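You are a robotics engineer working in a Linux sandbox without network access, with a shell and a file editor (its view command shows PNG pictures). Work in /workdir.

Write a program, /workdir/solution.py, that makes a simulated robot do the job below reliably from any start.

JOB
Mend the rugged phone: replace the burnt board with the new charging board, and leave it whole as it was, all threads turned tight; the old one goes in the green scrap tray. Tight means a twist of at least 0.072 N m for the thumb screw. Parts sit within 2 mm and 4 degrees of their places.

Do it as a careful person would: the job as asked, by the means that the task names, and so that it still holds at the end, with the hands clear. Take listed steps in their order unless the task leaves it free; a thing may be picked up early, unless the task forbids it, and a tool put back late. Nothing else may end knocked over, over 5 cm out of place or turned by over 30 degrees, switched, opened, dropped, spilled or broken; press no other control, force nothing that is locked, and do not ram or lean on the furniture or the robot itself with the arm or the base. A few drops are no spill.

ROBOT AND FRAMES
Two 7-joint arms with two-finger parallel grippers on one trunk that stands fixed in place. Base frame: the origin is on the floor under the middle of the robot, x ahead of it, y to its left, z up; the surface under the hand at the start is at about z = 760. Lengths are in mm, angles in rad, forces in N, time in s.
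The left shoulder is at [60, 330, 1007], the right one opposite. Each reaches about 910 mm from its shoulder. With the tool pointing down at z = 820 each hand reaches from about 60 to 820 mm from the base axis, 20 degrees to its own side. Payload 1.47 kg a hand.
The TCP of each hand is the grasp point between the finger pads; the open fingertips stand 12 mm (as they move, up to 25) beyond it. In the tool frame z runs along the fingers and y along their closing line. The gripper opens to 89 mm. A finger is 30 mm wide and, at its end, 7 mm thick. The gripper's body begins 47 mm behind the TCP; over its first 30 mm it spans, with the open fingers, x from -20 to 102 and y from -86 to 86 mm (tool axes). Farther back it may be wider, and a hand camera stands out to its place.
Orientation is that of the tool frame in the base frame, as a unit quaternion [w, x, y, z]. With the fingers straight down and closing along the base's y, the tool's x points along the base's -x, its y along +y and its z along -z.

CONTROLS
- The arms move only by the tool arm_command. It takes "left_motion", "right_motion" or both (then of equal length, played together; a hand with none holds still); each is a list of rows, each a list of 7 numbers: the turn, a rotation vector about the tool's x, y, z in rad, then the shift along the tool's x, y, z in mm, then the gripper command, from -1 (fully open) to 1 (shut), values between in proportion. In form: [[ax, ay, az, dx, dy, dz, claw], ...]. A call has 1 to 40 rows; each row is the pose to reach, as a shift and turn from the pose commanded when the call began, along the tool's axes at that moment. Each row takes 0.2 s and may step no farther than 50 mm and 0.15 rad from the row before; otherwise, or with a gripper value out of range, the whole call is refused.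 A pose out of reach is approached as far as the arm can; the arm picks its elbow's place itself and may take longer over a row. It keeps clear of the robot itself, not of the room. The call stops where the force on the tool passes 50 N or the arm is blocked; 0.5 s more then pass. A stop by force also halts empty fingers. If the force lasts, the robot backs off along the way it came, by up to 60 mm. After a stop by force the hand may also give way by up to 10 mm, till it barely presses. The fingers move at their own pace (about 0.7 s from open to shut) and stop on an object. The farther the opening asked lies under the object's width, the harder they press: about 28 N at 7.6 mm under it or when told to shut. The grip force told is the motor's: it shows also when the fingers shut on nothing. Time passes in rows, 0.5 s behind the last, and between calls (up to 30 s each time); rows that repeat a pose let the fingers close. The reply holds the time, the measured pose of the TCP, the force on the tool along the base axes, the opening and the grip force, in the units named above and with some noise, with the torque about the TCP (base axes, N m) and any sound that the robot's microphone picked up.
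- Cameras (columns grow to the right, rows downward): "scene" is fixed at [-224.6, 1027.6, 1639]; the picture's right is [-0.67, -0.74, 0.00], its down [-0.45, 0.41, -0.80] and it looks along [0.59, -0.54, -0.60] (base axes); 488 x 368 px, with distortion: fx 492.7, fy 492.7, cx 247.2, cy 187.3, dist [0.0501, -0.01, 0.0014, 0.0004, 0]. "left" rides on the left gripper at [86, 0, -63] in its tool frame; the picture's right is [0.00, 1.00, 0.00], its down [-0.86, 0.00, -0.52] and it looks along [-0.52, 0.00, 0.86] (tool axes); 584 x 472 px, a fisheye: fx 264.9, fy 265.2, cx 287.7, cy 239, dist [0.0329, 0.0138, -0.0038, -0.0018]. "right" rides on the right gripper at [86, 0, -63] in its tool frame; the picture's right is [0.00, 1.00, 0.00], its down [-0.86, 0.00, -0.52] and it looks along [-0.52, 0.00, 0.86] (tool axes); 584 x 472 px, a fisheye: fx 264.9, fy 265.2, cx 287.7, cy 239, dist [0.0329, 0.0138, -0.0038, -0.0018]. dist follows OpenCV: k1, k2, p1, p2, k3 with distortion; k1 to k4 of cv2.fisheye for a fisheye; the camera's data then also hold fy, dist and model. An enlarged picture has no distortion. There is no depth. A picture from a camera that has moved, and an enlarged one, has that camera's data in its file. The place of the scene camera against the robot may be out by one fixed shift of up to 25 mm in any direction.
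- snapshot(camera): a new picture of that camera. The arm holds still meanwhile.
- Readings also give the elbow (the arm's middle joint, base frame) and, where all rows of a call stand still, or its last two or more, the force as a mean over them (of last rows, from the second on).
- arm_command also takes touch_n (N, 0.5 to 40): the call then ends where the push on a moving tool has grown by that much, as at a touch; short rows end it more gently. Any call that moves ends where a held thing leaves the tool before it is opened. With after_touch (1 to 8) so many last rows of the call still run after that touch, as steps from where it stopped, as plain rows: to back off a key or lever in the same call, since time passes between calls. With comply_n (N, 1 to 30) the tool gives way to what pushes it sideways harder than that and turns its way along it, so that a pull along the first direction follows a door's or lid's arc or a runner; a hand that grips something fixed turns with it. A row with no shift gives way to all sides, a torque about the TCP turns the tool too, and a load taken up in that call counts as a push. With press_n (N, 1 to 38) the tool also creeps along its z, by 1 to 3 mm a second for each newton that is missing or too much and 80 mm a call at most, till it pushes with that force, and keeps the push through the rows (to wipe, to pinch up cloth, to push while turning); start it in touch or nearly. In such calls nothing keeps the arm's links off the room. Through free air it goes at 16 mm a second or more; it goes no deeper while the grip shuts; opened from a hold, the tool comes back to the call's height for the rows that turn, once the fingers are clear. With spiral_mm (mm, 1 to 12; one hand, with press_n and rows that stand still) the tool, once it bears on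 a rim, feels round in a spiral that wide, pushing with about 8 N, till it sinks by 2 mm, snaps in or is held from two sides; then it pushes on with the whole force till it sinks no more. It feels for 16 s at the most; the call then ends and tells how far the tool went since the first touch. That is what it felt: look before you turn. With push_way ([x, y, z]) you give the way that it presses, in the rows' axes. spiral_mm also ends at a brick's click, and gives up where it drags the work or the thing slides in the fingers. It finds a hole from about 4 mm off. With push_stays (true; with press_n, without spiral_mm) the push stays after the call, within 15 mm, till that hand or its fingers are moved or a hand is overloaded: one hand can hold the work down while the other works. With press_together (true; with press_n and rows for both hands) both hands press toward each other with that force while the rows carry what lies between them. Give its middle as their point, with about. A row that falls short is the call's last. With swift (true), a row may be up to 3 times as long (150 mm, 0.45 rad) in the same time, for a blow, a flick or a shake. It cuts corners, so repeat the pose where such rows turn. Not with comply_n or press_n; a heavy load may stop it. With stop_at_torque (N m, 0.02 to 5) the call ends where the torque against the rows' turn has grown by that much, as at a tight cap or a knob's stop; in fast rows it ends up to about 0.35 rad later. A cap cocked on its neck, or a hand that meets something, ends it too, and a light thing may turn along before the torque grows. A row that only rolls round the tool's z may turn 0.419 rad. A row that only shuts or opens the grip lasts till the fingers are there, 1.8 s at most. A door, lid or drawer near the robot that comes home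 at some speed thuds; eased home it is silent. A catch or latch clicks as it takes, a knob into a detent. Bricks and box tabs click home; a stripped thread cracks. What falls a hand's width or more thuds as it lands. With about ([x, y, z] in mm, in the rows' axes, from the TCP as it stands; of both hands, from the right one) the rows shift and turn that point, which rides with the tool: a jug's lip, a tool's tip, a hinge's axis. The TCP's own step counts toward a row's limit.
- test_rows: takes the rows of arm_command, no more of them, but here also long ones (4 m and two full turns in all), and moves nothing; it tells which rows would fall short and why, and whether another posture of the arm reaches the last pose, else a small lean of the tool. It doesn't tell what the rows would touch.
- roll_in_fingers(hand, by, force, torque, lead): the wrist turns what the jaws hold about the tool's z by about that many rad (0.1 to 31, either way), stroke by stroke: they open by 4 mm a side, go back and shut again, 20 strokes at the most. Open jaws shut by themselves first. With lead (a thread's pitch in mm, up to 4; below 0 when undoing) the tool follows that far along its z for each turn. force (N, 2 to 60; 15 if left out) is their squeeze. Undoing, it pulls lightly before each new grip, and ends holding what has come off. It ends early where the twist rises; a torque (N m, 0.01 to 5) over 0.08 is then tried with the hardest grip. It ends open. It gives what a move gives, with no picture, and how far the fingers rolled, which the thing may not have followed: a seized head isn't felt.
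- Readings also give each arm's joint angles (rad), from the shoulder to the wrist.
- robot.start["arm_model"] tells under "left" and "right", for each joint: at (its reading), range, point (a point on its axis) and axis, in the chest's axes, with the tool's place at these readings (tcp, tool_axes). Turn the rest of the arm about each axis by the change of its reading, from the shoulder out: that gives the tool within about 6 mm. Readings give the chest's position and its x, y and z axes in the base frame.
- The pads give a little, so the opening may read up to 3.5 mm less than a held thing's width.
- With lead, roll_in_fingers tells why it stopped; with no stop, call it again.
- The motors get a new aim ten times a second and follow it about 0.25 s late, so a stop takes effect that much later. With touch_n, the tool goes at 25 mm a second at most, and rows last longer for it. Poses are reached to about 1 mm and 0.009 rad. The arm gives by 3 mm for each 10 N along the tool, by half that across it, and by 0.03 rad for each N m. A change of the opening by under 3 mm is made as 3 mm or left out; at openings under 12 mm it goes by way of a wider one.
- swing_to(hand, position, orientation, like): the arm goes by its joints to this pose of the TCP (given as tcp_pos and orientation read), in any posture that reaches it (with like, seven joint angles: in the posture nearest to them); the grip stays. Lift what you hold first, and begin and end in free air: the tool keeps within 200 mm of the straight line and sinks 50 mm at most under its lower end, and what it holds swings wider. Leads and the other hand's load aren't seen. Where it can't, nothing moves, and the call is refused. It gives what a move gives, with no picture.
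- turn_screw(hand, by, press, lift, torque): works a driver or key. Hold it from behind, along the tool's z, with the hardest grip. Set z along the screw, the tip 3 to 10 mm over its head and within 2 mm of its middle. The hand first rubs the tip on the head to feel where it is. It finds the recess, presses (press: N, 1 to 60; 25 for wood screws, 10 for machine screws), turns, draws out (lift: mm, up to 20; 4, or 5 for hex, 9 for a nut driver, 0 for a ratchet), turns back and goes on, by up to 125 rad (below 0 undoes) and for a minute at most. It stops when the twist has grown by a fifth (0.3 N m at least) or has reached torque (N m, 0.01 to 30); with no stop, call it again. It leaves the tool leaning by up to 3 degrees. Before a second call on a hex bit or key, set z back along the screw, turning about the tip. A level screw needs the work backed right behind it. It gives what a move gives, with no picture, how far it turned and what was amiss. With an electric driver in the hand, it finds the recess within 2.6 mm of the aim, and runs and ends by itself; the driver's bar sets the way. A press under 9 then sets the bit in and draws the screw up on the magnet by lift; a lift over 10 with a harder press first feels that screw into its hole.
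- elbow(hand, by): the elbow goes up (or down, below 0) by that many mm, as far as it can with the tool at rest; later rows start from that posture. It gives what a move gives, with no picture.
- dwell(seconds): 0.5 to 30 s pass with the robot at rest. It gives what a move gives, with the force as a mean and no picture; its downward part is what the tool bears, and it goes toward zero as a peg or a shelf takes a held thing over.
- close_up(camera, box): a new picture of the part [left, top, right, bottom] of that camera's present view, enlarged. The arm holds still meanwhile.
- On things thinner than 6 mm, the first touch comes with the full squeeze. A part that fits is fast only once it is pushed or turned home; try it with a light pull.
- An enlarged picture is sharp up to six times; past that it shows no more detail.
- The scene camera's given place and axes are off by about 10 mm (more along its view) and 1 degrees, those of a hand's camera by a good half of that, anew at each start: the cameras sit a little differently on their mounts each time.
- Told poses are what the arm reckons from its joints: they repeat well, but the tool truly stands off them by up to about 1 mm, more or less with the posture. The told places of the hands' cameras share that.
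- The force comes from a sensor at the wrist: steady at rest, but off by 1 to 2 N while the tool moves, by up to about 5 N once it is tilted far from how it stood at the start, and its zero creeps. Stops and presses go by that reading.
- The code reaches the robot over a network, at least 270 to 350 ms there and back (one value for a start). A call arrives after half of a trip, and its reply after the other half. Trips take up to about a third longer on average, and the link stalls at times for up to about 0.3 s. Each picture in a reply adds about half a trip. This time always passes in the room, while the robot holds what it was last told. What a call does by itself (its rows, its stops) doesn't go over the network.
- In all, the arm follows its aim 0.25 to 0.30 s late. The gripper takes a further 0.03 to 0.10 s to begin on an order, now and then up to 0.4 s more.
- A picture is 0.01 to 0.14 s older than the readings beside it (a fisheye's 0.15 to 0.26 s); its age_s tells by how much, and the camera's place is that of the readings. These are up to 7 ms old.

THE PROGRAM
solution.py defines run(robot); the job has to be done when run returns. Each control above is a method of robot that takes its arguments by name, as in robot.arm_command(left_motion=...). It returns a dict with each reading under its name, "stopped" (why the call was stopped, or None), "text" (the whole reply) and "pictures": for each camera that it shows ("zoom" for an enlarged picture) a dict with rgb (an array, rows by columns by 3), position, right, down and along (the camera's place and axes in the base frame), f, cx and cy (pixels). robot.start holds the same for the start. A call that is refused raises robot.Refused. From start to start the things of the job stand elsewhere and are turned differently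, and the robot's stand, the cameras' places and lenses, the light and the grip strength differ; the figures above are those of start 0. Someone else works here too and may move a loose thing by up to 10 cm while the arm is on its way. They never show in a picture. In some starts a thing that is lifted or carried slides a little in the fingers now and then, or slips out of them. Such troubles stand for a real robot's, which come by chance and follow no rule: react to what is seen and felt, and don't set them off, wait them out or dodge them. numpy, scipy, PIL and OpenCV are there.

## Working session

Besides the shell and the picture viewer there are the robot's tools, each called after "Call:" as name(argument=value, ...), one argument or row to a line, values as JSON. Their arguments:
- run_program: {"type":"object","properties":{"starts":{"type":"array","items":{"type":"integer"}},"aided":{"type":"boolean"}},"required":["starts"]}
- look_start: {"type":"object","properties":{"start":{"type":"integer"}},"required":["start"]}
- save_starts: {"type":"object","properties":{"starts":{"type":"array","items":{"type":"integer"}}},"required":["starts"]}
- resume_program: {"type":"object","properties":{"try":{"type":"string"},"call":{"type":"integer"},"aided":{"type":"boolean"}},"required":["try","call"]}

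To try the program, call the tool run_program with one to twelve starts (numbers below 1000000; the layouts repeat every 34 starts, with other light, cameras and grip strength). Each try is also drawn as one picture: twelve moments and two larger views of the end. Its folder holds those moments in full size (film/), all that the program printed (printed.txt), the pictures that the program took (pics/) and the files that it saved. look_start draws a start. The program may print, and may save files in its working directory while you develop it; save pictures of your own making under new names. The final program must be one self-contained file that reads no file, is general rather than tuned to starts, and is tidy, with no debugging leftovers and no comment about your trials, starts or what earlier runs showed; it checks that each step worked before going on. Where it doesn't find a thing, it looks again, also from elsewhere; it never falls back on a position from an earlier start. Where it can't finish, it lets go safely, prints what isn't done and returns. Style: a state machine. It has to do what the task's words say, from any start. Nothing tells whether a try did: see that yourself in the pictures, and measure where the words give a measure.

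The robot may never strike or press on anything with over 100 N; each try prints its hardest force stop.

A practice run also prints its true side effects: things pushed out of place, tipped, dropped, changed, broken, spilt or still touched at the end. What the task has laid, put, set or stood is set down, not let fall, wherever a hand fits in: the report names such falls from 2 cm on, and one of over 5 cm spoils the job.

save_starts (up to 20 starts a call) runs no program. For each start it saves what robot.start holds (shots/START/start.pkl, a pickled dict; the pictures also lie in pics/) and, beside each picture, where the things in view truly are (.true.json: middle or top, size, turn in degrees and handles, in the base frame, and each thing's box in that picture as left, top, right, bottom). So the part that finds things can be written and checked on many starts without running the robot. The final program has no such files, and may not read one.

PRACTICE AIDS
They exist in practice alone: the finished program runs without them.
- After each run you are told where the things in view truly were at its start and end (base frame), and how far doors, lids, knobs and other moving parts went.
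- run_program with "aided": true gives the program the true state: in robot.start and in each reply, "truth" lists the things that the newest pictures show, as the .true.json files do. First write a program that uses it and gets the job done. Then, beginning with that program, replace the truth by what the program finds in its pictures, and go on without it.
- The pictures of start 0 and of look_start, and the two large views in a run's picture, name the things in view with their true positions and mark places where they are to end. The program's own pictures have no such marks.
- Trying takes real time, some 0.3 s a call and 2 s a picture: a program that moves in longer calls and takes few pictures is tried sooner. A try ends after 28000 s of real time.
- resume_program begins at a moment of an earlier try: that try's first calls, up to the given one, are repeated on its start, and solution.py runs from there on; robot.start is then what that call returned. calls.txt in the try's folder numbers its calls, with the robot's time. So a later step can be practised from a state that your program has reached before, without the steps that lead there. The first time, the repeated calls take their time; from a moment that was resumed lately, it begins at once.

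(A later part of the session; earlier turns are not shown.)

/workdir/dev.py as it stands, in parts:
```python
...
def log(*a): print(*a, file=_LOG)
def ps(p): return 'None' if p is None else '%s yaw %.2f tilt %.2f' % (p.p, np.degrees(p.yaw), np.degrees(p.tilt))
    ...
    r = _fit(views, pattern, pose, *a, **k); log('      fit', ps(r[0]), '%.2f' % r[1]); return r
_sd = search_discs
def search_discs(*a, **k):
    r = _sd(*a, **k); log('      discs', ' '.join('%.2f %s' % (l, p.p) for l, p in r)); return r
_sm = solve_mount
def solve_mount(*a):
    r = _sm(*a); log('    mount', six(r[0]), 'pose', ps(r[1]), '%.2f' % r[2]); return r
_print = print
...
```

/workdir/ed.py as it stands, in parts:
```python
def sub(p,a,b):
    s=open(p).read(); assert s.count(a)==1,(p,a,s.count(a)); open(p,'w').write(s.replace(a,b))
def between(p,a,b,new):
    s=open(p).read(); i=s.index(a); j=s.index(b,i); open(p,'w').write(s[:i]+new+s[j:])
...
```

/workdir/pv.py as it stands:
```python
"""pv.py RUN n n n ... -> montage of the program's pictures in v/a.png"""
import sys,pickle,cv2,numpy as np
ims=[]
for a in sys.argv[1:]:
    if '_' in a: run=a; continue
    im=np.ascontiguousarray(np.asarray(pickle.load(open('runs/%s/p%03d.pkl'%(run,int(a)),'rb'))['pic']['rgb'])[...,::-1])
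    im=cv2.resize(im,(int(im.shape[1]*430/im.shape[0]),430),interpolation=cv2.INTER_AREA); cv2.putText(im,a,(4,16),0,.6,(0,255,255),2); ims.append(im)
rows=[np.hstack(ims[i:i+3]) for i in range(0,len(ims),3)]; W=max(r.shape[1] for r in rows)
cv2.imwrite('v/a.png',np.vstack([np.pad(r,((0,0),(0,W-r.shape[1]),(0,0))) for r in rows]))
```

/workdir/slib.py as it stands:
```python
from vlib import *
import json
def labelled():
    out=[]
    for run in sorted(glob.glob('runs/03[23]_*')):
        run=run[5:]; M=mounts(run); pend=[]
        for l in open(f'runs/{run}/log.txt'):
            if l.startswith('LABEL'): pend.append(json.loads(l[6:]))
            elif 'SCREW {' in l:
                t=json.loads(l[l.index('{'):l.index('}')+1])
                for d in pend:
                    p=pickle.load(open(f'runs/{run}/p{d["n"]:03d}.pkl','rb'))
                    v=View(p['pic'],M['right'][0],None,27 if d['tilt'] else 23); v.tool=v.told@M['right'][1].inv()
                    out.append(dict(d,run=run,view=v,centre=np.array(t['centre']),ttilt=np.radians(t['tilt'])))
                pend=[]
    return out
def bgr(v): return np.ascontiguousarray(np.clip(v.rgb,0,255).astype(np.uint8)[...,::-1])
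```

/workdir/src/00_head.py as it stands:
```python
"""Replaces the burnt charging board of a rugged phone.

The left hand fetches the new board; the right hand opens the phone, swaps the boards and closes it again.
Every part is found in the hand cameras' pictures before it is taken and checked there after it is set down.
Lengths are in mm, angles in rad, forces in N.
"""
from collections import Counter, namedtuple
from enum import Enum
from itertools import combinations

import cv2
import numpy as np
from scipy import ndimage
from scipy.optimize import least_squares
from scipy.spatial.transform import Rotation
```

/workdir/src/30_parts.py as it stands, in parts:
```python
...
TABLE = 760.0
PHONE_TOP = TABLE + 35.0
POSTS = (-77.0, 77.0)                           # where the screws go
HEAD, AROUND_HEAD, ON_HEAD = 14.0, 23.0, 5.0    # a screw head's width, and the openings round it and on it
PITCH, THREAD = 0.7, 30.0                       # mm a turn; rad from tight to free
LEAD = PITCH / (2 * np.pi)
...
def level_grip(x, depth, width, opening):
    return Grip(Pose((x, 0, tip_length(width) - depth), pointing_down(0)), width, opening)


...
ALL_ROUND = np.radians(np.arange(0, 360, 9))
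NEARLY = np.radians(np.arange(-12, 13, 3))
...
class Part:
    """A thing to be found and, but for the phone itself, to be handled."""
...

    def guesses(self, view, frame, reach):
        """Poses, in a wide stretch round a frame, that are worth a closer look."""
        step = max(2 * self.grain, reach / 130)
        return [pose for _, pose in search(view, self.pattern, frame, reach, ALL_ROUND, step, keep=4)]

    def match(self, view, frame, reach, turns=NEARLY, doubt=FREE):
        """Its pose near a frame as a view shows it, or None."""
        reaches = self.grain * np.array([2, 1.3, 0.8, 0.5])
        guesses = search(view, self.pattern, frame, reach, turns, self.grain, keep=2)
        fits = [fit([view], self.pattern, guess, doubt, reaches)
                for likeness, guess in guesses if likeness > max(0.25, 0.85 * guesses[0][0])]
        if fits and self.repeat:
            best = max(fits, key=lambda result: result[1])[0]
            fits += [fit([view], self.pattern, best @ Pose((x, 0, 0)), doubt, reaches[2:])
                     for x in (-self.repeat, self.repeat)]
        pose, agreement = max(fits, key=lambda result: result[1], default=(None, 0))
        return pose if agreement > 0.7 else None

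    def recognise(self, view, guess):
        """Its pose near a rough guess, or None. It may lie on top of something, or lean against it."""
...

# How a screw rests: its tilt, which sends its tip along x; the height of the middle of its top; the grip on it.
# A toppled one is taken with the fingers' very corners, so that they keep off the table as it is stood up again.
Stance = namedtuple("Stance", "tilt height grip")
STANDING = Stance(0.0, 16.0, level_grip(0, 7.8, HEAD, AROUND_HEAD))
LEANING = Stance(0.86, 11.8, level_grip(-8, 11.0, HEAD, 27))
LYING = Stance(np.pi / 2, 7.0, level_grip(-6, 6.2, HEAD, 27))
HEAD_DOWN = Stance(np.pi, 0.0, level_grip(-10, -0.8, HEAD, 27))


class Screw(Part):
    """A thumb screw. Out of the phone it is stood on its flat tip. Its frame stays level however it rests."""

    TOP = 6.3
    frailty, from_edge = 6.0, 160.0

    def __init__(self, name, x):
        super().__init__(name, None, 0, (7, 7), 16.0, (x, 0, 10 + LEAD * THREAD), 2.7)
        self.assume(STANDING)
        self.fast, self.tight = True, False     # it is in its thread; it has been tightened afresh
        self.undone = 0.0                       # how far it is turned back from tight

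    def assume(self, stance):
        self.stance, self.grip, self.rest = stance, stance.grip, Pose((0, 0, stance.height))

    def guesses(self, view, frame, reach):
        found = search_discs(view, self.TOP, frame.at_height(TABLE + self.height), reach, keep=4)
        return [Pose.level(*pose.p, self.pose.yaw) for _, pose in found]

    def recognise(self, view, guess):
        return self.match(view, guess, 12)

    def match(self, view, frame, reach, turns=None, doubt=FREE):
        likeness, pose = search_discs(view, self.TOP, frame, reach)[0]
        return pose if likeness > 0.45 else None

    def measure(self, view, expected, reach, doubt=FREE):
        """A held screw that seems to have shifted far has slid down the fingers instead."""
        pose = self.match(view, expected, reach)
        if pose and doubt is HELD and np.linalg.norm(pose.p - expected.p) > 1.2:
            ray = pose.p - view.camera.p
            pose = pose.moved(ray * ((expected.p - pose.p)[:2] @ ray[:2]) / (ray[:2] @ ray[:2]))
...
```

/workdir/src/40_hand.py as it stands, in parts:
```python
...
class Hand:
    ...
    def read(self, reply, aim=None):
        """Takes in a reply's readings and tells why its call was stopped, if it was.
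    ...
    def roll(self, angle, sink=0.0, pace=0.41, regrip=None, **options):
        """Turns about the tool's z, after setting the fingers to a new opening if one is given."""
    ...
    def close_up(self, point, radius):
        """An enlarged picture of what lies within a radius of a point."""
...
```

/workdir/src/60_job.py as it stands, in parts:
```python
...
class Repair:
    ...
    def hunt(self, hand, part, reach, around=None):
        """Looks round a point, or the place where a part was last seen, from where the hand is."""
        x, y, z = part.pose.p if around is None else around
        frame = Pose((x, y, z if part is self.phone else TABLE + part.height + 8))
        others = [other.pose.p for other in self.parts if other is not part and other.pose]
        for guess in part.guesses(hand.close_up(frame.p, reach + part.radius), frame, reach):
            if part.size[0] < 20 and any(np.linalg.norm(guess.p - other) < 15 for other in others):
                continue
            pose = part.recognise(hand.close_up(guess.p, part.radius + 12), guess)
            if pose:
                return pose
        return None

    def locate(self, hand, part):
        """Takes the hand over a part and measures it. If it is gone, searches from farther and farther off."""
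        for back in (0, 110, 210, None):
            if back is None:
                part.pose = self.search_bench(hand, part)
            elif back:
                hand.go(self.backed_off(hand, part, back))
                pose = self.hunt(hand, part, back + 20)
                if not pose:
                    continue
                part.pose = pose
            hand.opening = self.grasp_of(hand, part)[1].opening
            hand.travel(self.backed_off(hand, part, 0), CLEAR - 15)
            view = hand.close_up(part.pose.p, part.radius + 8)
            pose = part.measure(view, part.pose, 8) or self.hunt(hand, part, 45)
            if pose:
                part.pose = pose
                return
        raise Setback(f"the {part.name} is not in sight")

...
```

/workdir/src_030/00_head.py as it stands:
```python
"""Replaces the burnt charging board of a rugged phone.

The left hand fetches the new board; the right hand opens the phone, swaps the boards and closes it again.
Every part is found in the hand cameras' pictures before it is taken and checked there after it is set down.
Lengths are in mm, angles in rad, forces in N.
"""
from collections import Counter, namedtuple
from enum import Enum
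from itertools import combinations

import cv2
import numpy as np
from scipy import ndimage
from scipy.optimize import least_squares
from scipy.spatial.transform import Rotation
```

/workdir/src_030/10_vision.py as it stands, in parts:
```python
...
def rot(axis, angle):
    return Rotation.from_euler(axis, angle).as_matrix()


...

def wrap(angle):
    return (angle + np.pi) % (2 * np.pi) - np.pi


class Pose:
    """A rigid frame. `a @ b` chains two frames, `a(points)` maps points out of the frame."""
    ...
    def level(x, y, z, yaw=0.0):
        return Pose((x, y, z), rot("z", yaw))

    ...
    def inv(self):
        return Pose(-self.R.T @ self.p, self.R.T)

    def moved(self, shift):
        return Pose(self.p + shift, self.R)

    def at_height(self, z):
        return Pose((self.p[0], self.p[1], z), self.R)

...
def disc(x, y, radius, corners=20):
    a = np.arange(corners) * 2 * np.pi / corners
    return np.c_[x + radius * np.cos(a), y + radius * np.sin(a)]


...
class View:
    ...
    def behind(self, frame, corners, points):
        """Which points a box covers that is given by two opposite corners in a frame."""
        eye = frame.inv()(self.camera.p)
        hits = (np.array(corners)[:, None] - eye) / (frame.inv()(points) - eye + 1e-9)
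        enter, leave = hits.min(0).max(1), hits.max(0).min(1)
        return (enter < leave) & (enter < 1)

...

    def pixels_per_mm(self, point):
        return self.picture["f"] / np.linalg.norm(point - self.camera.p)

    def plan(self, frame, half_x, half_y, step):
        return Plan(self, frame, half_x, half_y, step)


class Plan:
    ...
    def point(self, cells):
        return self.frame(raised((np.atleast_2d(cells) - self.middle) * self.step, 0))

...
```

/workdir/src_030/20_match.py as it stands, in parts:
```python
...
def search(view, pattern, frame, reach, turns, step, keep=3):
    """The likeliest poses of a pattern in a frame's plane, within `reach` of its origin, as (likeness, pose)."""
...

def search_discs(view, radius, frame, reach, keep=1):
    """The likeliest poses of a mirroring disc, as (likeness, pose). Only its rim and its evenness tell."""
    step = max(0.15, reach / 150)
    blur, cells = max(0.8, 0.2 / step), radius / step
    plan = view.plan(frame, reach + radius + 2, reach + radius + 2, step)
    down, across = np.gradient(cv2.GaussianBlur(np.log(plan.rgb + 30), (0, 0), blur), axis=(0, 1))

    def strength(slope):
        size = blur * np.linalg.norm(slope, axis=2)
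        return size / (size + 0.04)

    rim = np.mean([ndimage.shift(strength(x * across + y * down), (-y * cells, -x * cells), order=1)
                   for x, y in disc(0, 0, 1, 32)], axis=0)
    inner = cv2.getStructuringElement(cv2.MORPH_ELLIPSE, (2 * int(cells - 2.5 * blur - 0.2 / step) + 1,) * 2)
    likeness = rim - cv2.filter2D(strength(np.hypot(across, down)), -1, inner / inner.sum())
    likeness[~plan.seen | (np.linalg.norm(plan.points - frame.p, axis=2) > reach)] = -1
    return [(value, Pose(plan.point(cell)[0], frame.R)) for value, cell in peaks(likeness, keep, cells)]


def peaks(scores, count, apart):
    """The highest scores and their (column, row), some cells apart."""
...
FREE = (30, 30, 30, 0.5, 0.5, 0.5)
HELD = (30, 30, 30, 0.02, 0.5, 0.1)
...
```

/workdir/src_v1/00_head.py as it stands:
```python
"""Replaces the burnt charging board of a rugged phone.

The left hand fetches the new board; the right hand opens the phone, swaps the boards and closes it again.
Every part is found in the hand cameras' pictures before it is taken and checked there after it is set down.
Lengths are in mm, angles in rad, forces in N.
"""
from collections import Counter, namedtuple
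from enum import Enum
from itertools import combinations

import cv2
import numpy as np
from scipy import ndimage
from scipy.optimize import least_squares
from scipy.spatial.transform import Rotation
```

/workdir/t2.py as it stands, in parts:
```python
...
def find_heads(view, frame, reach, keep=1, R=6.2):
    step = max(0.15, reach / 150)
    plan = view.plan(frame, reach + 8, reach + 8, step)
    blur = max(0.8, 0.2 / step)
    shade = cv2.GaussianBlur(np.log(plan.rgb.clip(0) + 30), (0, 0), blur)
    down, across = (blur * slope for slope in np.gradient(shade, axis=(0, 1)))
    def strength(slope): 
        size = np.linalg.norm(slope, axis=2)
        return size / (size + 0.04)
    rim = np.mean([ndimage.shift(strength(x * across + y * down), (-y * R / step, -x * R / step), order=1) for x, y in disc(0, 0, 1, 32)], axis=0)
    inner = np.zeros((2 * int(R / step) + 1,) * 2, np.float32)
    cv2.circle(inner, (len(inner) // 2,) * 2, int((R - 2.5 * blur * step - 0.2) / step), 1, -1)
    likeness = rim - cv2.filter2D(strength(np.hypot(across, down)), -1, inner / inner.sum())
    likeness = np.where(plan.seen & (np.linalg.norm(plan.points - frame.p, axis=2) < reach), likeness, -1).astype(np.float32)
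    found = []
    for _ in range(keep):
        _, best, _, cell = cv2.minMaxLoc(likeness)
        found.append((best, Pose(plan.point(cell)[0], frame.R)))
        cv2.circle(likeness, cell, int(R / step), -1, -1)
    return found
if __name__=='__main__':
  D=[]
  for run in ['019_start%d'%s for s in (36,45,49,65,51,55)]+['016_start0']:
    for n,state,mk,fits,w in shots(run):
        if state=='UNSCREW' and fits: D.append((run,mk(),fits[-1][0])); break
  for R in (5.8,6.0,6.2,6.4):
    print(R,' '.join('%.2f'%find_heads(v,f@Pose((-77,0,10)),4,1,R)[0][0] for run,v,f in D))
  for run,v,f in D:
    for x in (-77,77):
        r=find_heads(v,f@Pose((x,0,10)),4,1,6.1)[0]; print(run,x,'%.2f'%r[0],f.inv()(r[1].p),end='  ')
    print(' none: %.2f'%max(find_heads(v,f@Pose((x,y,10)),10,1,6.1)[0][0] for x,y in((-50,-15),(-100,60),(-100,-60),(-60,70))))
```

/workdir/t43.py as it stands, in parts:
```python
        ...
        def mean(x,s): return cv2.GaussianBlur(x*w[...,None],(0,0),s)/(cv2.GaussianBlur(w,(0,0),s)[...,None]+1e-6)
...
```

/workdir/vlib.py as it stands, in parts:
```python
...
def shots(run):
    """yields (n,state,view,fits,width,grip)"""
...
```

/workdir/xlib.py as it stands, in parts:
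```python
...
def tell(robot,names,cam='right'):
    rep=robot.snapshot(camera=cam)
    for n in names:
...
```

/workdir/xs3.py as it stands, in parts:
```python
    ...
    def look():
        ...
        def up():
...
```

View /workdir/v/a.png

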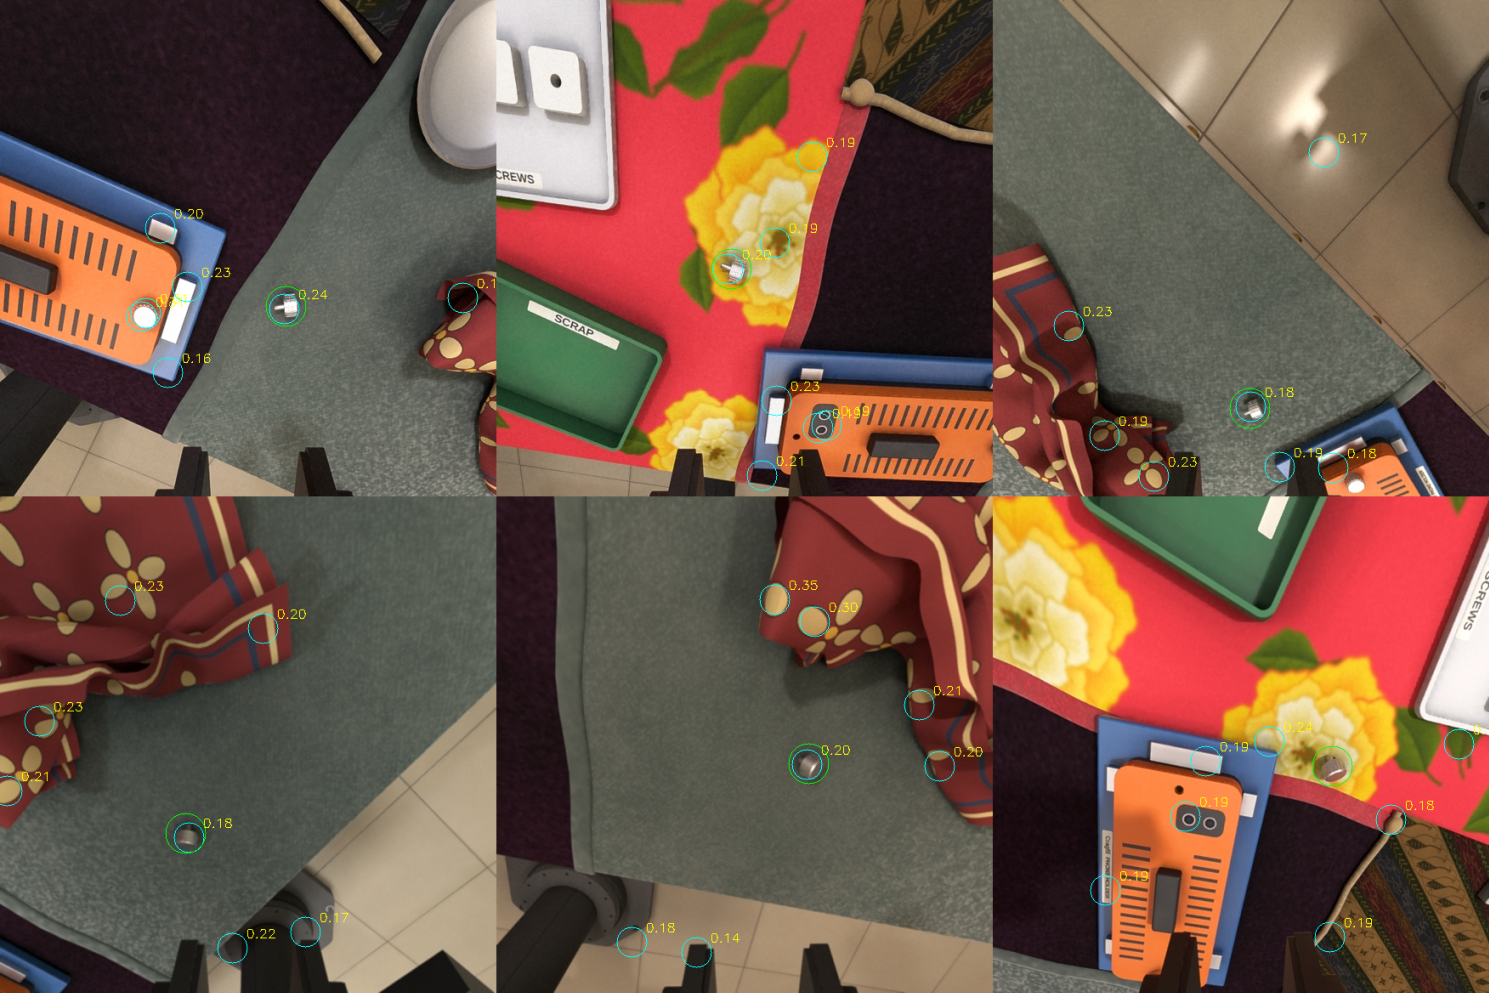

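```bash
cd /workdir; cp -r src src_033; cat ed.py; python3 - <<'E'
from ed import *
# --- Part.seek
between(P,"    def guesses(self, view, frame, reach):\n        \"\"\"Poses, in a wide","    def match(self, view, frame, reach, turns=NEARLY",
'''    def seek(self, close_up, frame, reach, others):
        """Its pose anywhere within reach of a frame, or None. The likeliest places get a closer look."""
        view, step = close_up(frame.p, reach + self.radius), max(2 * self.grain, reach / 130)
        for _, guess in search(view, self.pattern, frame, reach, ALL_ROUND, step, keep=4):
            if self.size[0] > 20 or all(np.linalg.norm(guess.p - other.pose.p) > 15 for other in others):
                pose = self.recognise(close_up(guess.p, self.radius + 12), guess)
                if pose:
                    return pose
        return None

''')
s=open(P).read()
a=s.index("# How a screw rests")
s=s[:a]+'''# How a screw rests: its tilt, which sends its tip along x; the height of the middle of its top; the grip on it.
# A toppled one is taken with the fingers' very corners, so that they keep off the table as it is stood up again.
Stance = namedtuple("Stance", "tilt height grip")
STANDING = Stance(0.0, 16.0, level_grip(0, 7.8, HEAD, AROUND_HEAD))
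LEANING = Stance(0.86, 11.8, level_grip(-8, 11.0, HEAD, 27))
LYING = Stance(np.pi / 2, 7.0, level_grip(-6, 6.2, HEAD, 27))
HEAD_DOWN = Stance(np.pi, 0.0, level_grip(-10, -0.8, HEAD, 27))


def screw_lines(eye):
    """What shows of a screw from a place in its own frame: points, and the way a line runs through each, if any."""
    lines = [(radius * x, radius * y, z, -y, x, 0) for radius, z in ((6.25, 0), (7, -0.9), (7, -9), (1.2, -15.6))
             for x, y in disc(0, 0, 1, 8 + int(4 * radius))]
    lines += [(x, y, 0, 0, 0, 0) for radius in (1.5, 4) for x, y in disc(0, 0, radius, 10)]
    for radius, heights, count in ((7.15, np.arange(-7.5, -1, 1.2), 6), (1.85, np.arange(-14.7, -9, 0.6), 2)):
        angles = np.arctan2(eye[1], eye[0]) + np.linspace(-1.55, 1.55, count)
        lines += [(radius * np.cos(a), radius * np.sin(a), z, 0, 0, 1) for z in heights for a in angles]
    points, ways = np.hsplit(np.array(lines), 2)
    x, y, z = (points + np.arange(0.5, 20, 0.5)[:, None, None] * unit(eye - points)).T
    solid = (z < -0.1) & (z > -15.5) & (np.hypot(x, y) < np.where(z > -8.9, np.minimum(6 - z, 6.85), 1.1))
    return points[~solid.any(1)], ways[~solid.any(1)]


def search_screw(view, around, reach, others=()):
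    """The likeliest (likeness, stance, pose) of a screw near a point, on the table, the holder or the phone."""
    lines = Lines(view, around, reach, 16)
    for other in others:
        lines.ignore(other.pose, [[*-other.size, -other.height], [*other.size, 0]])
    found = []
    for stance, ground in product((STANDING, LEANING, LYING, HEAD_DOWN), (TABLE, HOLDER_TOP, PHONE_TOP)):
        for yaw in np.radians(np.arange(-180, 180, 12 if stance in (LEANING, LYING) else 360)):
            axes = rot("z", yaw) @ rot("y", -stance.tilt)
            to_top = 6 * axes[:, 2]
            height = ground + stance.height - to_top[2]
            body = Pose(view.at_height(around, height) + to_top, axes)
            points, ways = screw_lines(body.inv()(view.camera.p))
            likeness, middle = lines.best_place(body(points), ways @ axes.T)
            found.append((likeness, stance, Pose.level(*view.at_height(middle, height) + to_top, yaw)))
    return max(found, key=lambda result: result[0])


class Screw(Part):
    """A thumb screw. Out of the phone it is stood on its flat tip. Its frame stays level however it rests."""

    TOP, TILE = 6.3, 92.0       # the radius of its flat top; how wide a stretch one picture shows sharply enough
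    frailty, from_edge = 6.0, 160.0

    def __init__(self, name, x):
        super().__init__(name, None, 0, (7, 7), 16.0, (x, 0, 10 + LEAD * THREAD), 2.7)
        self.assume(STANDING)
        self.fast, self.tight = True, False     # it is in its thread; it has been tightened afresh
        self.undone = 0.0                       # how far it is turned back from tight

    def assume(self, stance):
        self.stance, self.grip, self.rest = stance, stance.grip, Pose((0, 0, stance.height))

    def accept(self, likeness, stance, pose):
        """Takes on the stance of a match and gives its pose, unless it is a poor one."""
        if likeness < 0.22:
            return None
        self.assume(stance)
        return pose if stance in (LEANING, LYING) else Pose.level(*pose.p, self.pose.yaw)

    def seek(self, close_up, frame, reach, others):
        count = int(2 * reach / self.TILE) + 1
        half, small = reach / count, [other for other in others if other.radius < 50]
        tiles = [frame((x, y, 0)) for x, y in product(half * np.arange(1 - count, count, 2), repeat=2)]
        found = [search_screw(close_up(tile, half + 16), tile, half + 3, small) for tile in tiles]
        return self.accept(*max(found, key=lambda result: result[0]))

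    def measure(self, view, expected, reach, doubt=FREE):
        if doubt is HELD:
            return self.measure_held(view, expected, reach)
        pose = self.accept(*search_screw(view, expected.p, reach + 4))
        return pose and (self.find_top(view, pose, 2) or pose)

    def measure_held(self, view, expected, reach):
        """A held screw that seems to have shifted far has slid down the fingers instead."""
        pose = self.find_top(view, expected, reach)
        if pose and np.linalg.norm(pose.p - expected.p) > 1.2:
            ray = pose.p - view.camera.p
            pose = pose.moved(ray * ((expected.p - pose.p)[:2] @ ray[:2]) / (ray[:2] @ ray[:2]))
        return pose

    def find_top(self, view, frame, reach):
        """Its exact pose by its flat top, if that faces up."""
        likeness, pose = search_disc(view, self.TOP, frame, reach)
        return pose if self.stance is STANDING and likeness > 0.45 else None
'''
s=s.replace("PHONE_TOP = TABLE + 35.0\n","HOLDER_TOP, PHONE_TOP = TABLE + 19.0, TABLE + 35.0\n")
open(P,'w').write(s)
sub(M,'''def search_discs(view, radius, frame, reach, keep=1):
    """The likeliest poses of a mirroring disc, as (likeness, pose). Only its rim and its evenness tell."""
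    step = max(0.15, reach / 150)
    blur, cells = max(0.8, 0.2 / step), radius / step
''','''def search_disc(view, radius, frame, reach, step=0.15):
    """The likeliest pose of a mirroring disc, as (likeness, pose). Only its rim and its evenness tell."""
    blur, cells = 0.2 / step, radius / step
''')
sub(M,"(2 * int(cells - 2.5 * blur - 0.2 / step) + 1,) * 2)","(2 * int(cells - 3.5 * blur) + 1,) * 2)")
sub(M,'''    return [(value, Pose(plan.point(cell)[0], frame.R)) for value, cell in peaks(likeness, keep, cells)]
''','''    _, best, _, cell = cv2.minMaxLoc(likeness)
    return best, Pose(plan.point(cell)[0], frame.R)


class Lines:
    """The lines that a view shows round a point, sorted by direction: they give away things of bare metal."""

    STEP, WAYS = 0.3, 12

    def __init__(self, view, around, reach, radius):
        """For a thing of some radius that lies within reach of the line of sight to a point."""
        ray = unit(around - view.camera.p)
        across = unit(np.cross(ray, view.camera.R[:, 1]))
        self.view, self.span, self.rim = view, int(reach / self.STEP), int(radius / self.STEP)
        half = (self.span + self.rim) * self.STEP
        self.plan = view.plan(Pose(around, np.c_[across, np.cross(ray, across), ray]), half, half, self.STEP / 2)
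        down, right = np.gradient(cv2.GaussianBlur(np.log(self.plan.rgb + 30), (0, 0), 1.4), axis=(0, 1))
        slopes = (np.linalg.norm(x * down - y * right, axis=2) for x, y in disc(0, 0, 1, 2 * self.WAYS)[:self.WAYS])
        strong = np.float32([cv2.GaussianBlur(slope / (slope + 0.03), (0, 0), 1)[::2, ::2] for slope in slopes])
        self.maps = np.r_[strong - 0.7 * np.roll(strong, self.WAYS // 2, 0) - 0.1, [0.15 - 0.7 * strong.max(0)]]
        self.maps *= self.plan.seen[::2, ::2]
        rgb = self.plan.rgb[::2, ::2]
        grey = np.clip(2.5 - 5 * np.ptp(rgb, axis=2) / (rgb.max(2) + 20), 0, 1)
        self.metal = np.minimum(2.5 * cv2.GaussianBlur(grey, (0, 0), 3 / self.STEP), 1)[self.rim:-self.rim,
                                                                                        self.rim:-self.rim]

    def ignore(self, frame, corners):
        """Leaves out what shows of a box."""
        eye, points = self.view.camera.p, self.plan.points[::2, ::2].reshape(-1, 3)
        self.maps *= ~self.view.behind(frame, corners, 2 * points - eye).reshape(self.maps.shape[1:])

    def cells(self, points):
        eye, frame = self.view.camera.p, self.plan.frame
        scale = (frame.p - eye) @ frame.R[:, 2] / ((points - eye) @ frame.R[:, 2])
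        return self.plan.cell(eye + scale[:, None] * (points - eye)) / 2

    def best_place(self, points, ways):
        """Where a drawing agrees best, as (likeness, point on its line of sight). Each direction has to agree."""
        cells = self.cells(points)
        x, y = (self.cells(points + 0.1 * ways) - cells).T
        kinds = np.where(ways.any(1), np.round(np.arctan2(y, x) * self.WAYS / np.pi) % self.WAYS, self.WAYS).astype(int)
        size, sums = 2 * self.span + 1, np.zeros((5, *self.metal.shape), np.float32)
        for kind, (x, y) in zip(kinds, np.clip(np.round(cells).astype(int) - self.span, 0, 2 * self.rim)):
            sums[kind // 3] += self.maps[kind, y:y + size, x:x + size]
        worst = (sums[:4] / np.float32(np.bincount(kinds // 3, minlength=4)[:4, None, None] + 4)).min(0)
        _, likeness, _, cell = cv2.minMaxLoc((sums.sum(0) / (120 * len(kinds)) ** 0.5 + 0.3 * worst) * self.metal)
        return likeness, self.plan.point(2 * np.add(cell, self.rim))[0]
''')
sub(V,'''def wrap(angle):''','''def unit(vectors):
    return vectors / np.linalg.norm(vectors, axis=-1, keepdims=True)


def wrap(angle):''')
sub(V,'''    def pixels_per_mm(''','''    def at_height(self, point, z):
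        """Where the line of sight to a point passes a height."""
        ray = point - self.camera.p
        return point + ray * (z - point[2]) / ray[2]

    def pixels_per_mm(''')
sub('src/00_head.py',"from itertools import combinations","from itertools import combinations, product")
between(J,"        others = [other.pose.p for other in self.parts","    def locate(",
'''        return part.seek(hand.close_up, frame, reach, [other for other in self.parts if other is not part and other.pose])

''')
s=open('dev.py').read()
s=s.replace('''_sd = search_discs
def search_discs(*a, **k):
    r = _sd(*a, **k); log('      discs', ' '.join('%.2f %s' % (l, p.p) for l, p in r)); return r''','''_sd = search_disc
def search_disc(*a, **k):
    r = _sd(*a, **k); log('      disc %.2f %s' % (r[0], r[1].p)); return r
_ss = search_screw
def search_screw(*a, **k):
    r = _ss(*a, **k); log('      screw %.2f tilt %.2f %s' % (r[0], r[1].tilt, ps(r[2]))); return r''')
open('dev.py','w').write(s)
E
cat > t58.py <<'E'
from slib import *
from multiprocessing import Pool
L=[d for d in labelled() if not d['back']]
def one(i):
    d=L[i]; t0=time.time(); s,st,pose=search_screw(d['view'],np.array(d['around']),12); c=(pose@Pose(R=rot('y',-st.tilt)))((0,0,-8))
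    ok=abs(st.tilt-d['ttilt'])<.1 and np.linalg.norm(c-d['centre'])<2.6 and (not 0<st.tilt<3 or abs(wrap(pose.yaw-d['yaw']))<.25)
    if not ok or s<.26: print(i,d['run'],d['n'],'true %.1f got %.1f %.2f'%(d['ttilt'],st.tilt,s),c-d['centre'],'%.2f'%wrap(pose.yaw-d['yaw']))
    return s,time.time()-t0
with Pool(2) as p: R=np.array(p.map(one,range(len(L))))
print(np.percentile(R[:,0],[0,10,50]),R[:,1].mean())
E
export OMP_NUM_THREADS=1; python3 t58.py
```

```text
def sub(p,a,b):
    s=open(p).read(); assert s.count(a)==1,(p,a,s.count(a)); open(p,'w').write(s.replace(a,b))
def between(p,a,b,new):
    s=open(p).read(); i=s.index(a); j=s.index(b,i); open(p,'w').write(s[:i]+new+s[j:])
V,M,P,H,B,J=['src/%s.py'%n for n in '10_vision 20_match 30_parts 40_hand 50_bench 60_job'.split()]
7 032_start107 140 true 1.6 got 1.6 0.25 [-1.3  -0.38  0.  ] 0.05
26 032_start112 68 true 0.0 got 0.0 0.25 [-0.78  0.03  0.  ] -1.57
33 032_start112 140 true 1.6 got 1.6 0.23 [-5.88  5.02  0.  ] -3.02
53 033_start111 99 true 0.9 got 0.9 0.24 [0.25 0.03 0.58] 0.21
80 033_start120 114 true 0.9 got 0.9 0.23 [0.07 1.24 0.58] 0.01
83 033_start120 141 true 0.9 got 1.6 0.24 [-0.65 -2.91  1.  ] -0.12
21 032_start109 162 true 1.6 got 1.6 0.29 [ 0.87 -4.8   0.  ] -3.00
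87 033_start120 191 true 1.6 got 1.6 0.25 [0.33 0.21 0.  ] 0.00
[0.23 0.27 0.34] 0.6390463362137476
```

```bash
cd /workdir; cat > t59.py <<'E'
from slib import *
from multiprocessing import Pool
N=[]
for run in sorted(glob.glob('runs/029_*')+glob.glob('runs/030_*')):
    run=run[5:]; L=open(f'runs/{run}/log.txt').read().split('\n'); D={}; n=None; w=0
    for l in L:
        m=re.match(r'\s+#(\d+) t\d+ r .* w([\d.]+)/(\d+)',l)
        if m: w=float(m[2])
        m=re.match(r'\s+#(\d+) close_up',l)
        if m: n=int(m[1])
        m=re.match(r'\s+discs (\S+) \[(.*?)\]$',l)
        if m and w>20 and n not in D: D[n]=(float(m[1]),np.array(m[2].split(),float))
    for n,state,mk,fits,w in shots(run):
        if n in D: N.append((run,n,mk,*D[n]))
def one(i):
    run,n,mk,l,p=N[i]; v=mk(); s,st,pose=search_screw(v,p+(1,1,0),12)
    ok=st is STANDING and np.linalg.norm(pose.p-p)<1
    if not ok or s<.27: print(run,n,'disc %.2f got %.1f %.2f'%(l,st.tilt,s),pose.p-p)
    return s,ok
with Pool(2) as p: R=np.array(p.map(one,range(len(N))))
print(len(R),np.percentile(R[R[:,1]>0,0],[0,10,50]))
E
export OMP_NUM_THREADS=1; python3 t59.py 2>&1 | sort | cut -c1-100
```

```text
                                                    ~~~~~~~~^^^^^^^^^^^^^^^^^^^^
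    if m and w>20 and n not in D: D[n]=(float(m[1]),np.array(m[2].split(),float))
  File "/workdir/t59.py", line 12, in <module>
Traceback (most recent call last):
ValueError: could not convert string to float: ']'
```

```bash
cd /workdir; sed -i 's/discs (\\S+) \\\[(.\*?)\\\]\$/discs (\\S+) \\[([^]]*)\\]$/' t59.py; grep -n "discs" t59.py; export OMP_NUM_THREADS=1; python3 t59.py 2>&1 | sort | cut -c1-100
```

```text
11:        m=re.match(r'\s+discs (\S+) \[([^]]*)\]$',l)
029_start114 335 disc -0.00 got 1.6 0.03 [-3.17  1.21 10.  ]
029_start114 337 disc 0.33 got 3.1 0.16 [  6.96 -11.92 -16.  ]
029_start114 338 disc 0.27 got 3.1 0.14 [  2.67 -13.33 -16.  ]
029_start114 339 disc 0.32 got 3.1 0.16 [  6.76 -11.54 -16.  ]
029_start114 340 disc 0.27 got 3.1 0.15 [  2.67 -13.33 -16.  ]
029_start114 344 disc 0.33 got 0.0 0.12 [-3.6  13.19 35.  ]
029_start114 345 disc 0.26 got 0.9 0.14 [-3.51 -4.56 14.8 ]
029_start114 346 disc 0.23 got 1.6 0.11 [ 5.76 -1.89 10.  ]
029_start114 350 disc 0.54 got 0.9 0.29 [-6.84  5.59 14.8 ]
029_start114 353 disc 0.38 got 0.9 0.34 [-3.42 13.24 14.8 ]
029_start114 355 disc 0.47 got 0.9 0.32 [-0.08 -2.04 -4.2 ]
029_start114 367 disc 0.31 got 0.9 0.19 [-10.56  10.21  -4.2 ]
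029_start114 369 disc 0.40 got 0.9 0.23 [ 0.42 -1.36 -4.2 ]
029_start114 370 disc 0.32 got 1.6 0.17 [  4.22 -12.35  -9.  ]
029_start114 371 disc 0.31 got 1.6 0.16 [  4.21 -12.35  -9.  ]
029_start114 372 disc 0.31 got 0.9 0.21 [ 0.44 -1.63 -4.2 ]
029_start114 376 disc 0.48 got 0.9 0.28 [-5.6   5.83 14.8 ]
029_start114 379 disc 0.47 got 0.9 0.34 [ 1.47 -3.11 -4.2 ]
029_start114 391 disc 0.05 got 1.6 0.07 [ 3.05 11.2  -9.  ]
029_start114 393 disc 0.30 got 3.1 0.16 [  6.94 -11.89 -16.  ]
029_start114 394 disc 0.32 got 0.0 0.23 [-0.28  7.19 19.  ]
029_start114 395 disc 0.34 got 0.9 0.16 [ 0.22 -7.74 -4.2 ]
029_start114 396 disc 0.33 got 1.6 0.15 [-0.48 -4.17 10.  ]
029_start114 400 disc 0.24 got 0.9 0.16 [-10.49  13.58  30.8 ]
029_start114 401 disc 0.31 got 0.9 0.28 [ 0.64  2.29 30.8 ]
029_start114 402 disc 0.23 got 0.9 0.17 [-3.94 12.79 -4.2 ]
029_start114 403 disc 0.21 got 0.9 0.15 [-0.71  0.57 -4.2 ]
029_start114 407 disc 0.21 got 1.6 0.08 [-21.15  -9.99  26.  ]
029_start114 408 disc 0.16 got 0.9 0.18 [-9.38  2.43 14.8 ]
029_start114 409 disc 0.32 got 0.9 0.24 [-3.6  2.3 30.8]
029_start114 413 disc 0.23 got 0.9 0.09 [-0.02 12.76 -4.2 ]
029_start114 414 disc 0.22 got 0.9 0.08 [-2.77 11.68 -4.2 ]
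029_start114 415 disc 0.22 got 1.6 0.09 [-3.87 -1.28 -9.  ]
029_start114 417 disc 0.18 got 0.9 0.21 [ 3.56  1.69 -4.2 ]
029_start114 418 disc 0.16 got 0.9 0.19 [-20.64   0.46  30.8 ]
029_start114 419 disc 0.21 got 0.9 0.20 [ 10.   -10.67  -4.2 ]
029_start114 420 disc 0.36 got 0.9 0.14 [-11.45   4.88  14.8 ]
029_start114 424 disc 0.31 got 0.9 0.11 [-0.33 -0.26 -4.2 ]
029_start114 425 disc 0.33 got 0.9 0.22 [-5.94  2.87 30.8 ]
029_start114 426 disc 0.23 got 0.9 0.10 [-12.69  11.44  -4.2 ]
029_start114 428 disc 0.23 got 0.9 0.19 [-29.78  -0.67  30.8 ]
029_start114 429 disc 0.31 got 0.9 0.10 [-0.64  0.06 -4.2 ]
029_start114 430 disc 0.25 got 0.9 0.21 [-9.58  5.62 14.8 ]
029_start114 431 disc 0.33 got 0.9 0.22 [-5.65  2.87 30.8 ]
029_start114 435 disc 0.30 got 0.9 0.11 [-0.42 18.02 14.8 ]
029_start114 436 disc 0.24 got 0.9 0.14 [12.   -0.49 30.8 ]
029_start114 437 disc 0.30 got 0.9 0.11 [-1.36 -0.46 -4.2 ]
029_start114 438 disc 0.28 got 0.9 0.07 [-13.68   5.66  14.8 ]
029_start114 440 disc 0.30 got 0.9 0.13 [-17.12  -0.99  14.8 ]
029_start114 441 disc 0.16 got 1.6 0.00 [-24.04 -15.89  26.  ]
029_start114 442 disc 0.30 got 0.9 0.18 [-24.48 -13.42  30.8 ]
029_start114 443 disc 0.18 got 0.9 0.00 [ 2.97 14.85 -4.2 ]
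029_start114 447 disc 0.52 got 0.9 0.20 [-1.68 -1.51 -4.2 ]
029_start114 450 disc 0.50 got 0.9 0.22 [ 2.17  1.31 -4.2 ]
029_start114 462 disc 0.49 got 0.9 0.23 [ 2.42  1.12 -4.2 ]
029_start114 474 disc 0.50 got 0.9 0.23 [ 2.39  0.7  -4.2 ]
029_start114 486 disc 0.49 got 0.9 0.23 [ 2.05  0.9  -4.2 ]
029_start114 498 disc 0.49 got 0.9 0.23 [ 2.12  0.97 -4.2 ]
029_start114 510 disc 0.48 got 0.0 0.23 [ 1.25 -0.24  0.  ]
029_start114 522 disc 0.47 got 0.9 0.22 [ 2.11  1.35 -4.2 ]
029_start114 534 disc 0.48 got 0.0 0.22 [ 1.27 -0.29  0.  ]
030_start122 314 disc 0.12 got 1.6 0.13 [-7.26 -0.35 10.  ]
030_start122 316 disc 0.33 got 3.1 0.15 [ 13.22  -2.92 -16.  ]
030_start122 317 disc 0.26 got 3.1 0.16 [ 12.95  -2.51 -16.  ]
030_start122 318 disc 0.20 got 1.6 0.16 [-2.59 -1.27 10.  ]
030_start122 319 disc 0.21 got 0.9 0.11 [-19.64   1.41  14.8 ]
030_start122 323 disc 0.29 got 0.9 0.17 [ 8.04 10.23 14.8 ]
030_start122 324 disc 0.18 got 0.9 0.07 [-12.44   4.45  -4.2 ]
030_start122 325 disc 0.29 got 1.6 0.13 [12.51 -0.12 -9.  ]
030_start122 326 disc 0.27 got 1.6 0.13 [ 4.77  5.87 -9.  ]
030_start122 330 disc 0.38 got 0.0 0.39 [-24.09   4.27  35.  ]
030_start122 331 disc 0.47 got 0.9 0.18 [-8.78 -7.2  -4.2 ]
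030_start122 334 disc 0.52 got 0.9 0.21 [ 1.66 -0.5  -4.2 ]
030_start122 346 disc 0.51 got 0.9 0.22 [ 2.78 -0.5  -4.2 ]
030_start122 358 disc 0.53 got 0.9 0.20 [-10.33  -4.69  -4.2 ]
030_start122 370 disc 0.52 got 0.9 0.22 [ 2.77 -0.49 -4.2 ]
030_start122 382 disc 0.52 got 0.9 0.21 [ 1.79 -1.33 -4.2 ]
030_start122 394 disc 0.51 got 0.9 0.21 [ 1.87 -0.75 -4.2 ]
030_start122 406 disc 0.51 got 0.9 0.21 [ 2.8  -0.55 -4.2 ]
030_start122 418 disc 0.52 got 0.9 0.21 [ 1.96 -0.74 -4.2 ]
030_start122 430 disc 0.51 got 0.9 0.21 [ 1.84 -0.8  -4.2 ]
030_start126 293 disc 0.07 got 0.9 0.08 [-13.58   1.01  -4.2 ]
030_start126 295 disc 0.26 got 0.9 0.12 [15.88 -7.65 -4.2 ]
030_start126 296 disc 0.26 got 0.9 0.11 [15.48 -7.52 -4.2 ]
030_start126 297 disc 0.31 got 3.1 0.38 [  4.24  -2.85 -16.  ]
030_start126 298 disc 0.17 got 0.9 0.10 [ 0.48  5.1  -4.2 ]
030_start126 302 disc 0.53 got 0.0 0.26 [ 0.18 -0.23  0.  ]
030_start126 305 disc 0.28 got 1.6 0.20 [-2.99 -1.2  -9.  ]
030_start126 307 disc 0.36 got 1.6 0.17 [-20.3    7.86  26.  ]
030_start126 308 disc 0.31 got 3.1 0.17 [ 10.86  -6.23 -16.  ]
030_start126 309 disc 0.28 got 1.6 0.20 [-2.88 -0.92 -9.  ]
030_start126 310 disc 0.24 got 1.6 0.17 [-6.68 -9.25 -9.  ]
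030_start126 314 disc 0.45 got 0.0 0.19 [0.85 1.04 0.  ]
030_start126 315 disc 0.34 got 0.9 0.12 [-8.44 -4.2  14.8 ]
030_start126 316 disc 0.34 got 0.9 0.12 [-8.44 -4.2  14.8 ]
030_start126 321 disc 0.45 got 0.9 0.19 [-0.05  0.68 -4.2 ]
030_start126 325 disc 0.51 got 0.9 0.19 [ 1.76 -1.26 -4.2 ]
030_start126 337 disc 0.49 got 0.9 0.20 [ 0.92 -0.06 -4.2 ]
030_start126 349 disc 0.48 got 0.9 0.19 [ 0.88 -0.29 -4.2 ]
030_start126 361 disc 0.48 got 0.9 0.20 [ 0.9  -0.24 -4.2 ]
030_start126 373 disc 0.48 got 0.9 0.20 [ 0.89 -0.21 -4.2 ]
030_start126 385 disc 0.48 got 0.0 0.19 [-0.27  0.01  0.  ]
030_start126 397 disc 0.50 got 0.9 0.21 [ 0.84 -0.19 -4.2 ]
030_start126 409 disc 0.49 got 0.9 0.21 [ 0.92 -0.02 -4.2 ]
030_start126 421 disc 0.49 got 0.9 0.20 [ 0.91 -0.12 -4.2 ]
195 [0.19 0.34 0.37]
```

```bash
cd /workdir; python3 pv.py 029_start114 350 353 355 379 401 409 462 030_start122 346 030_start126 302
```

```text
(no output)
```

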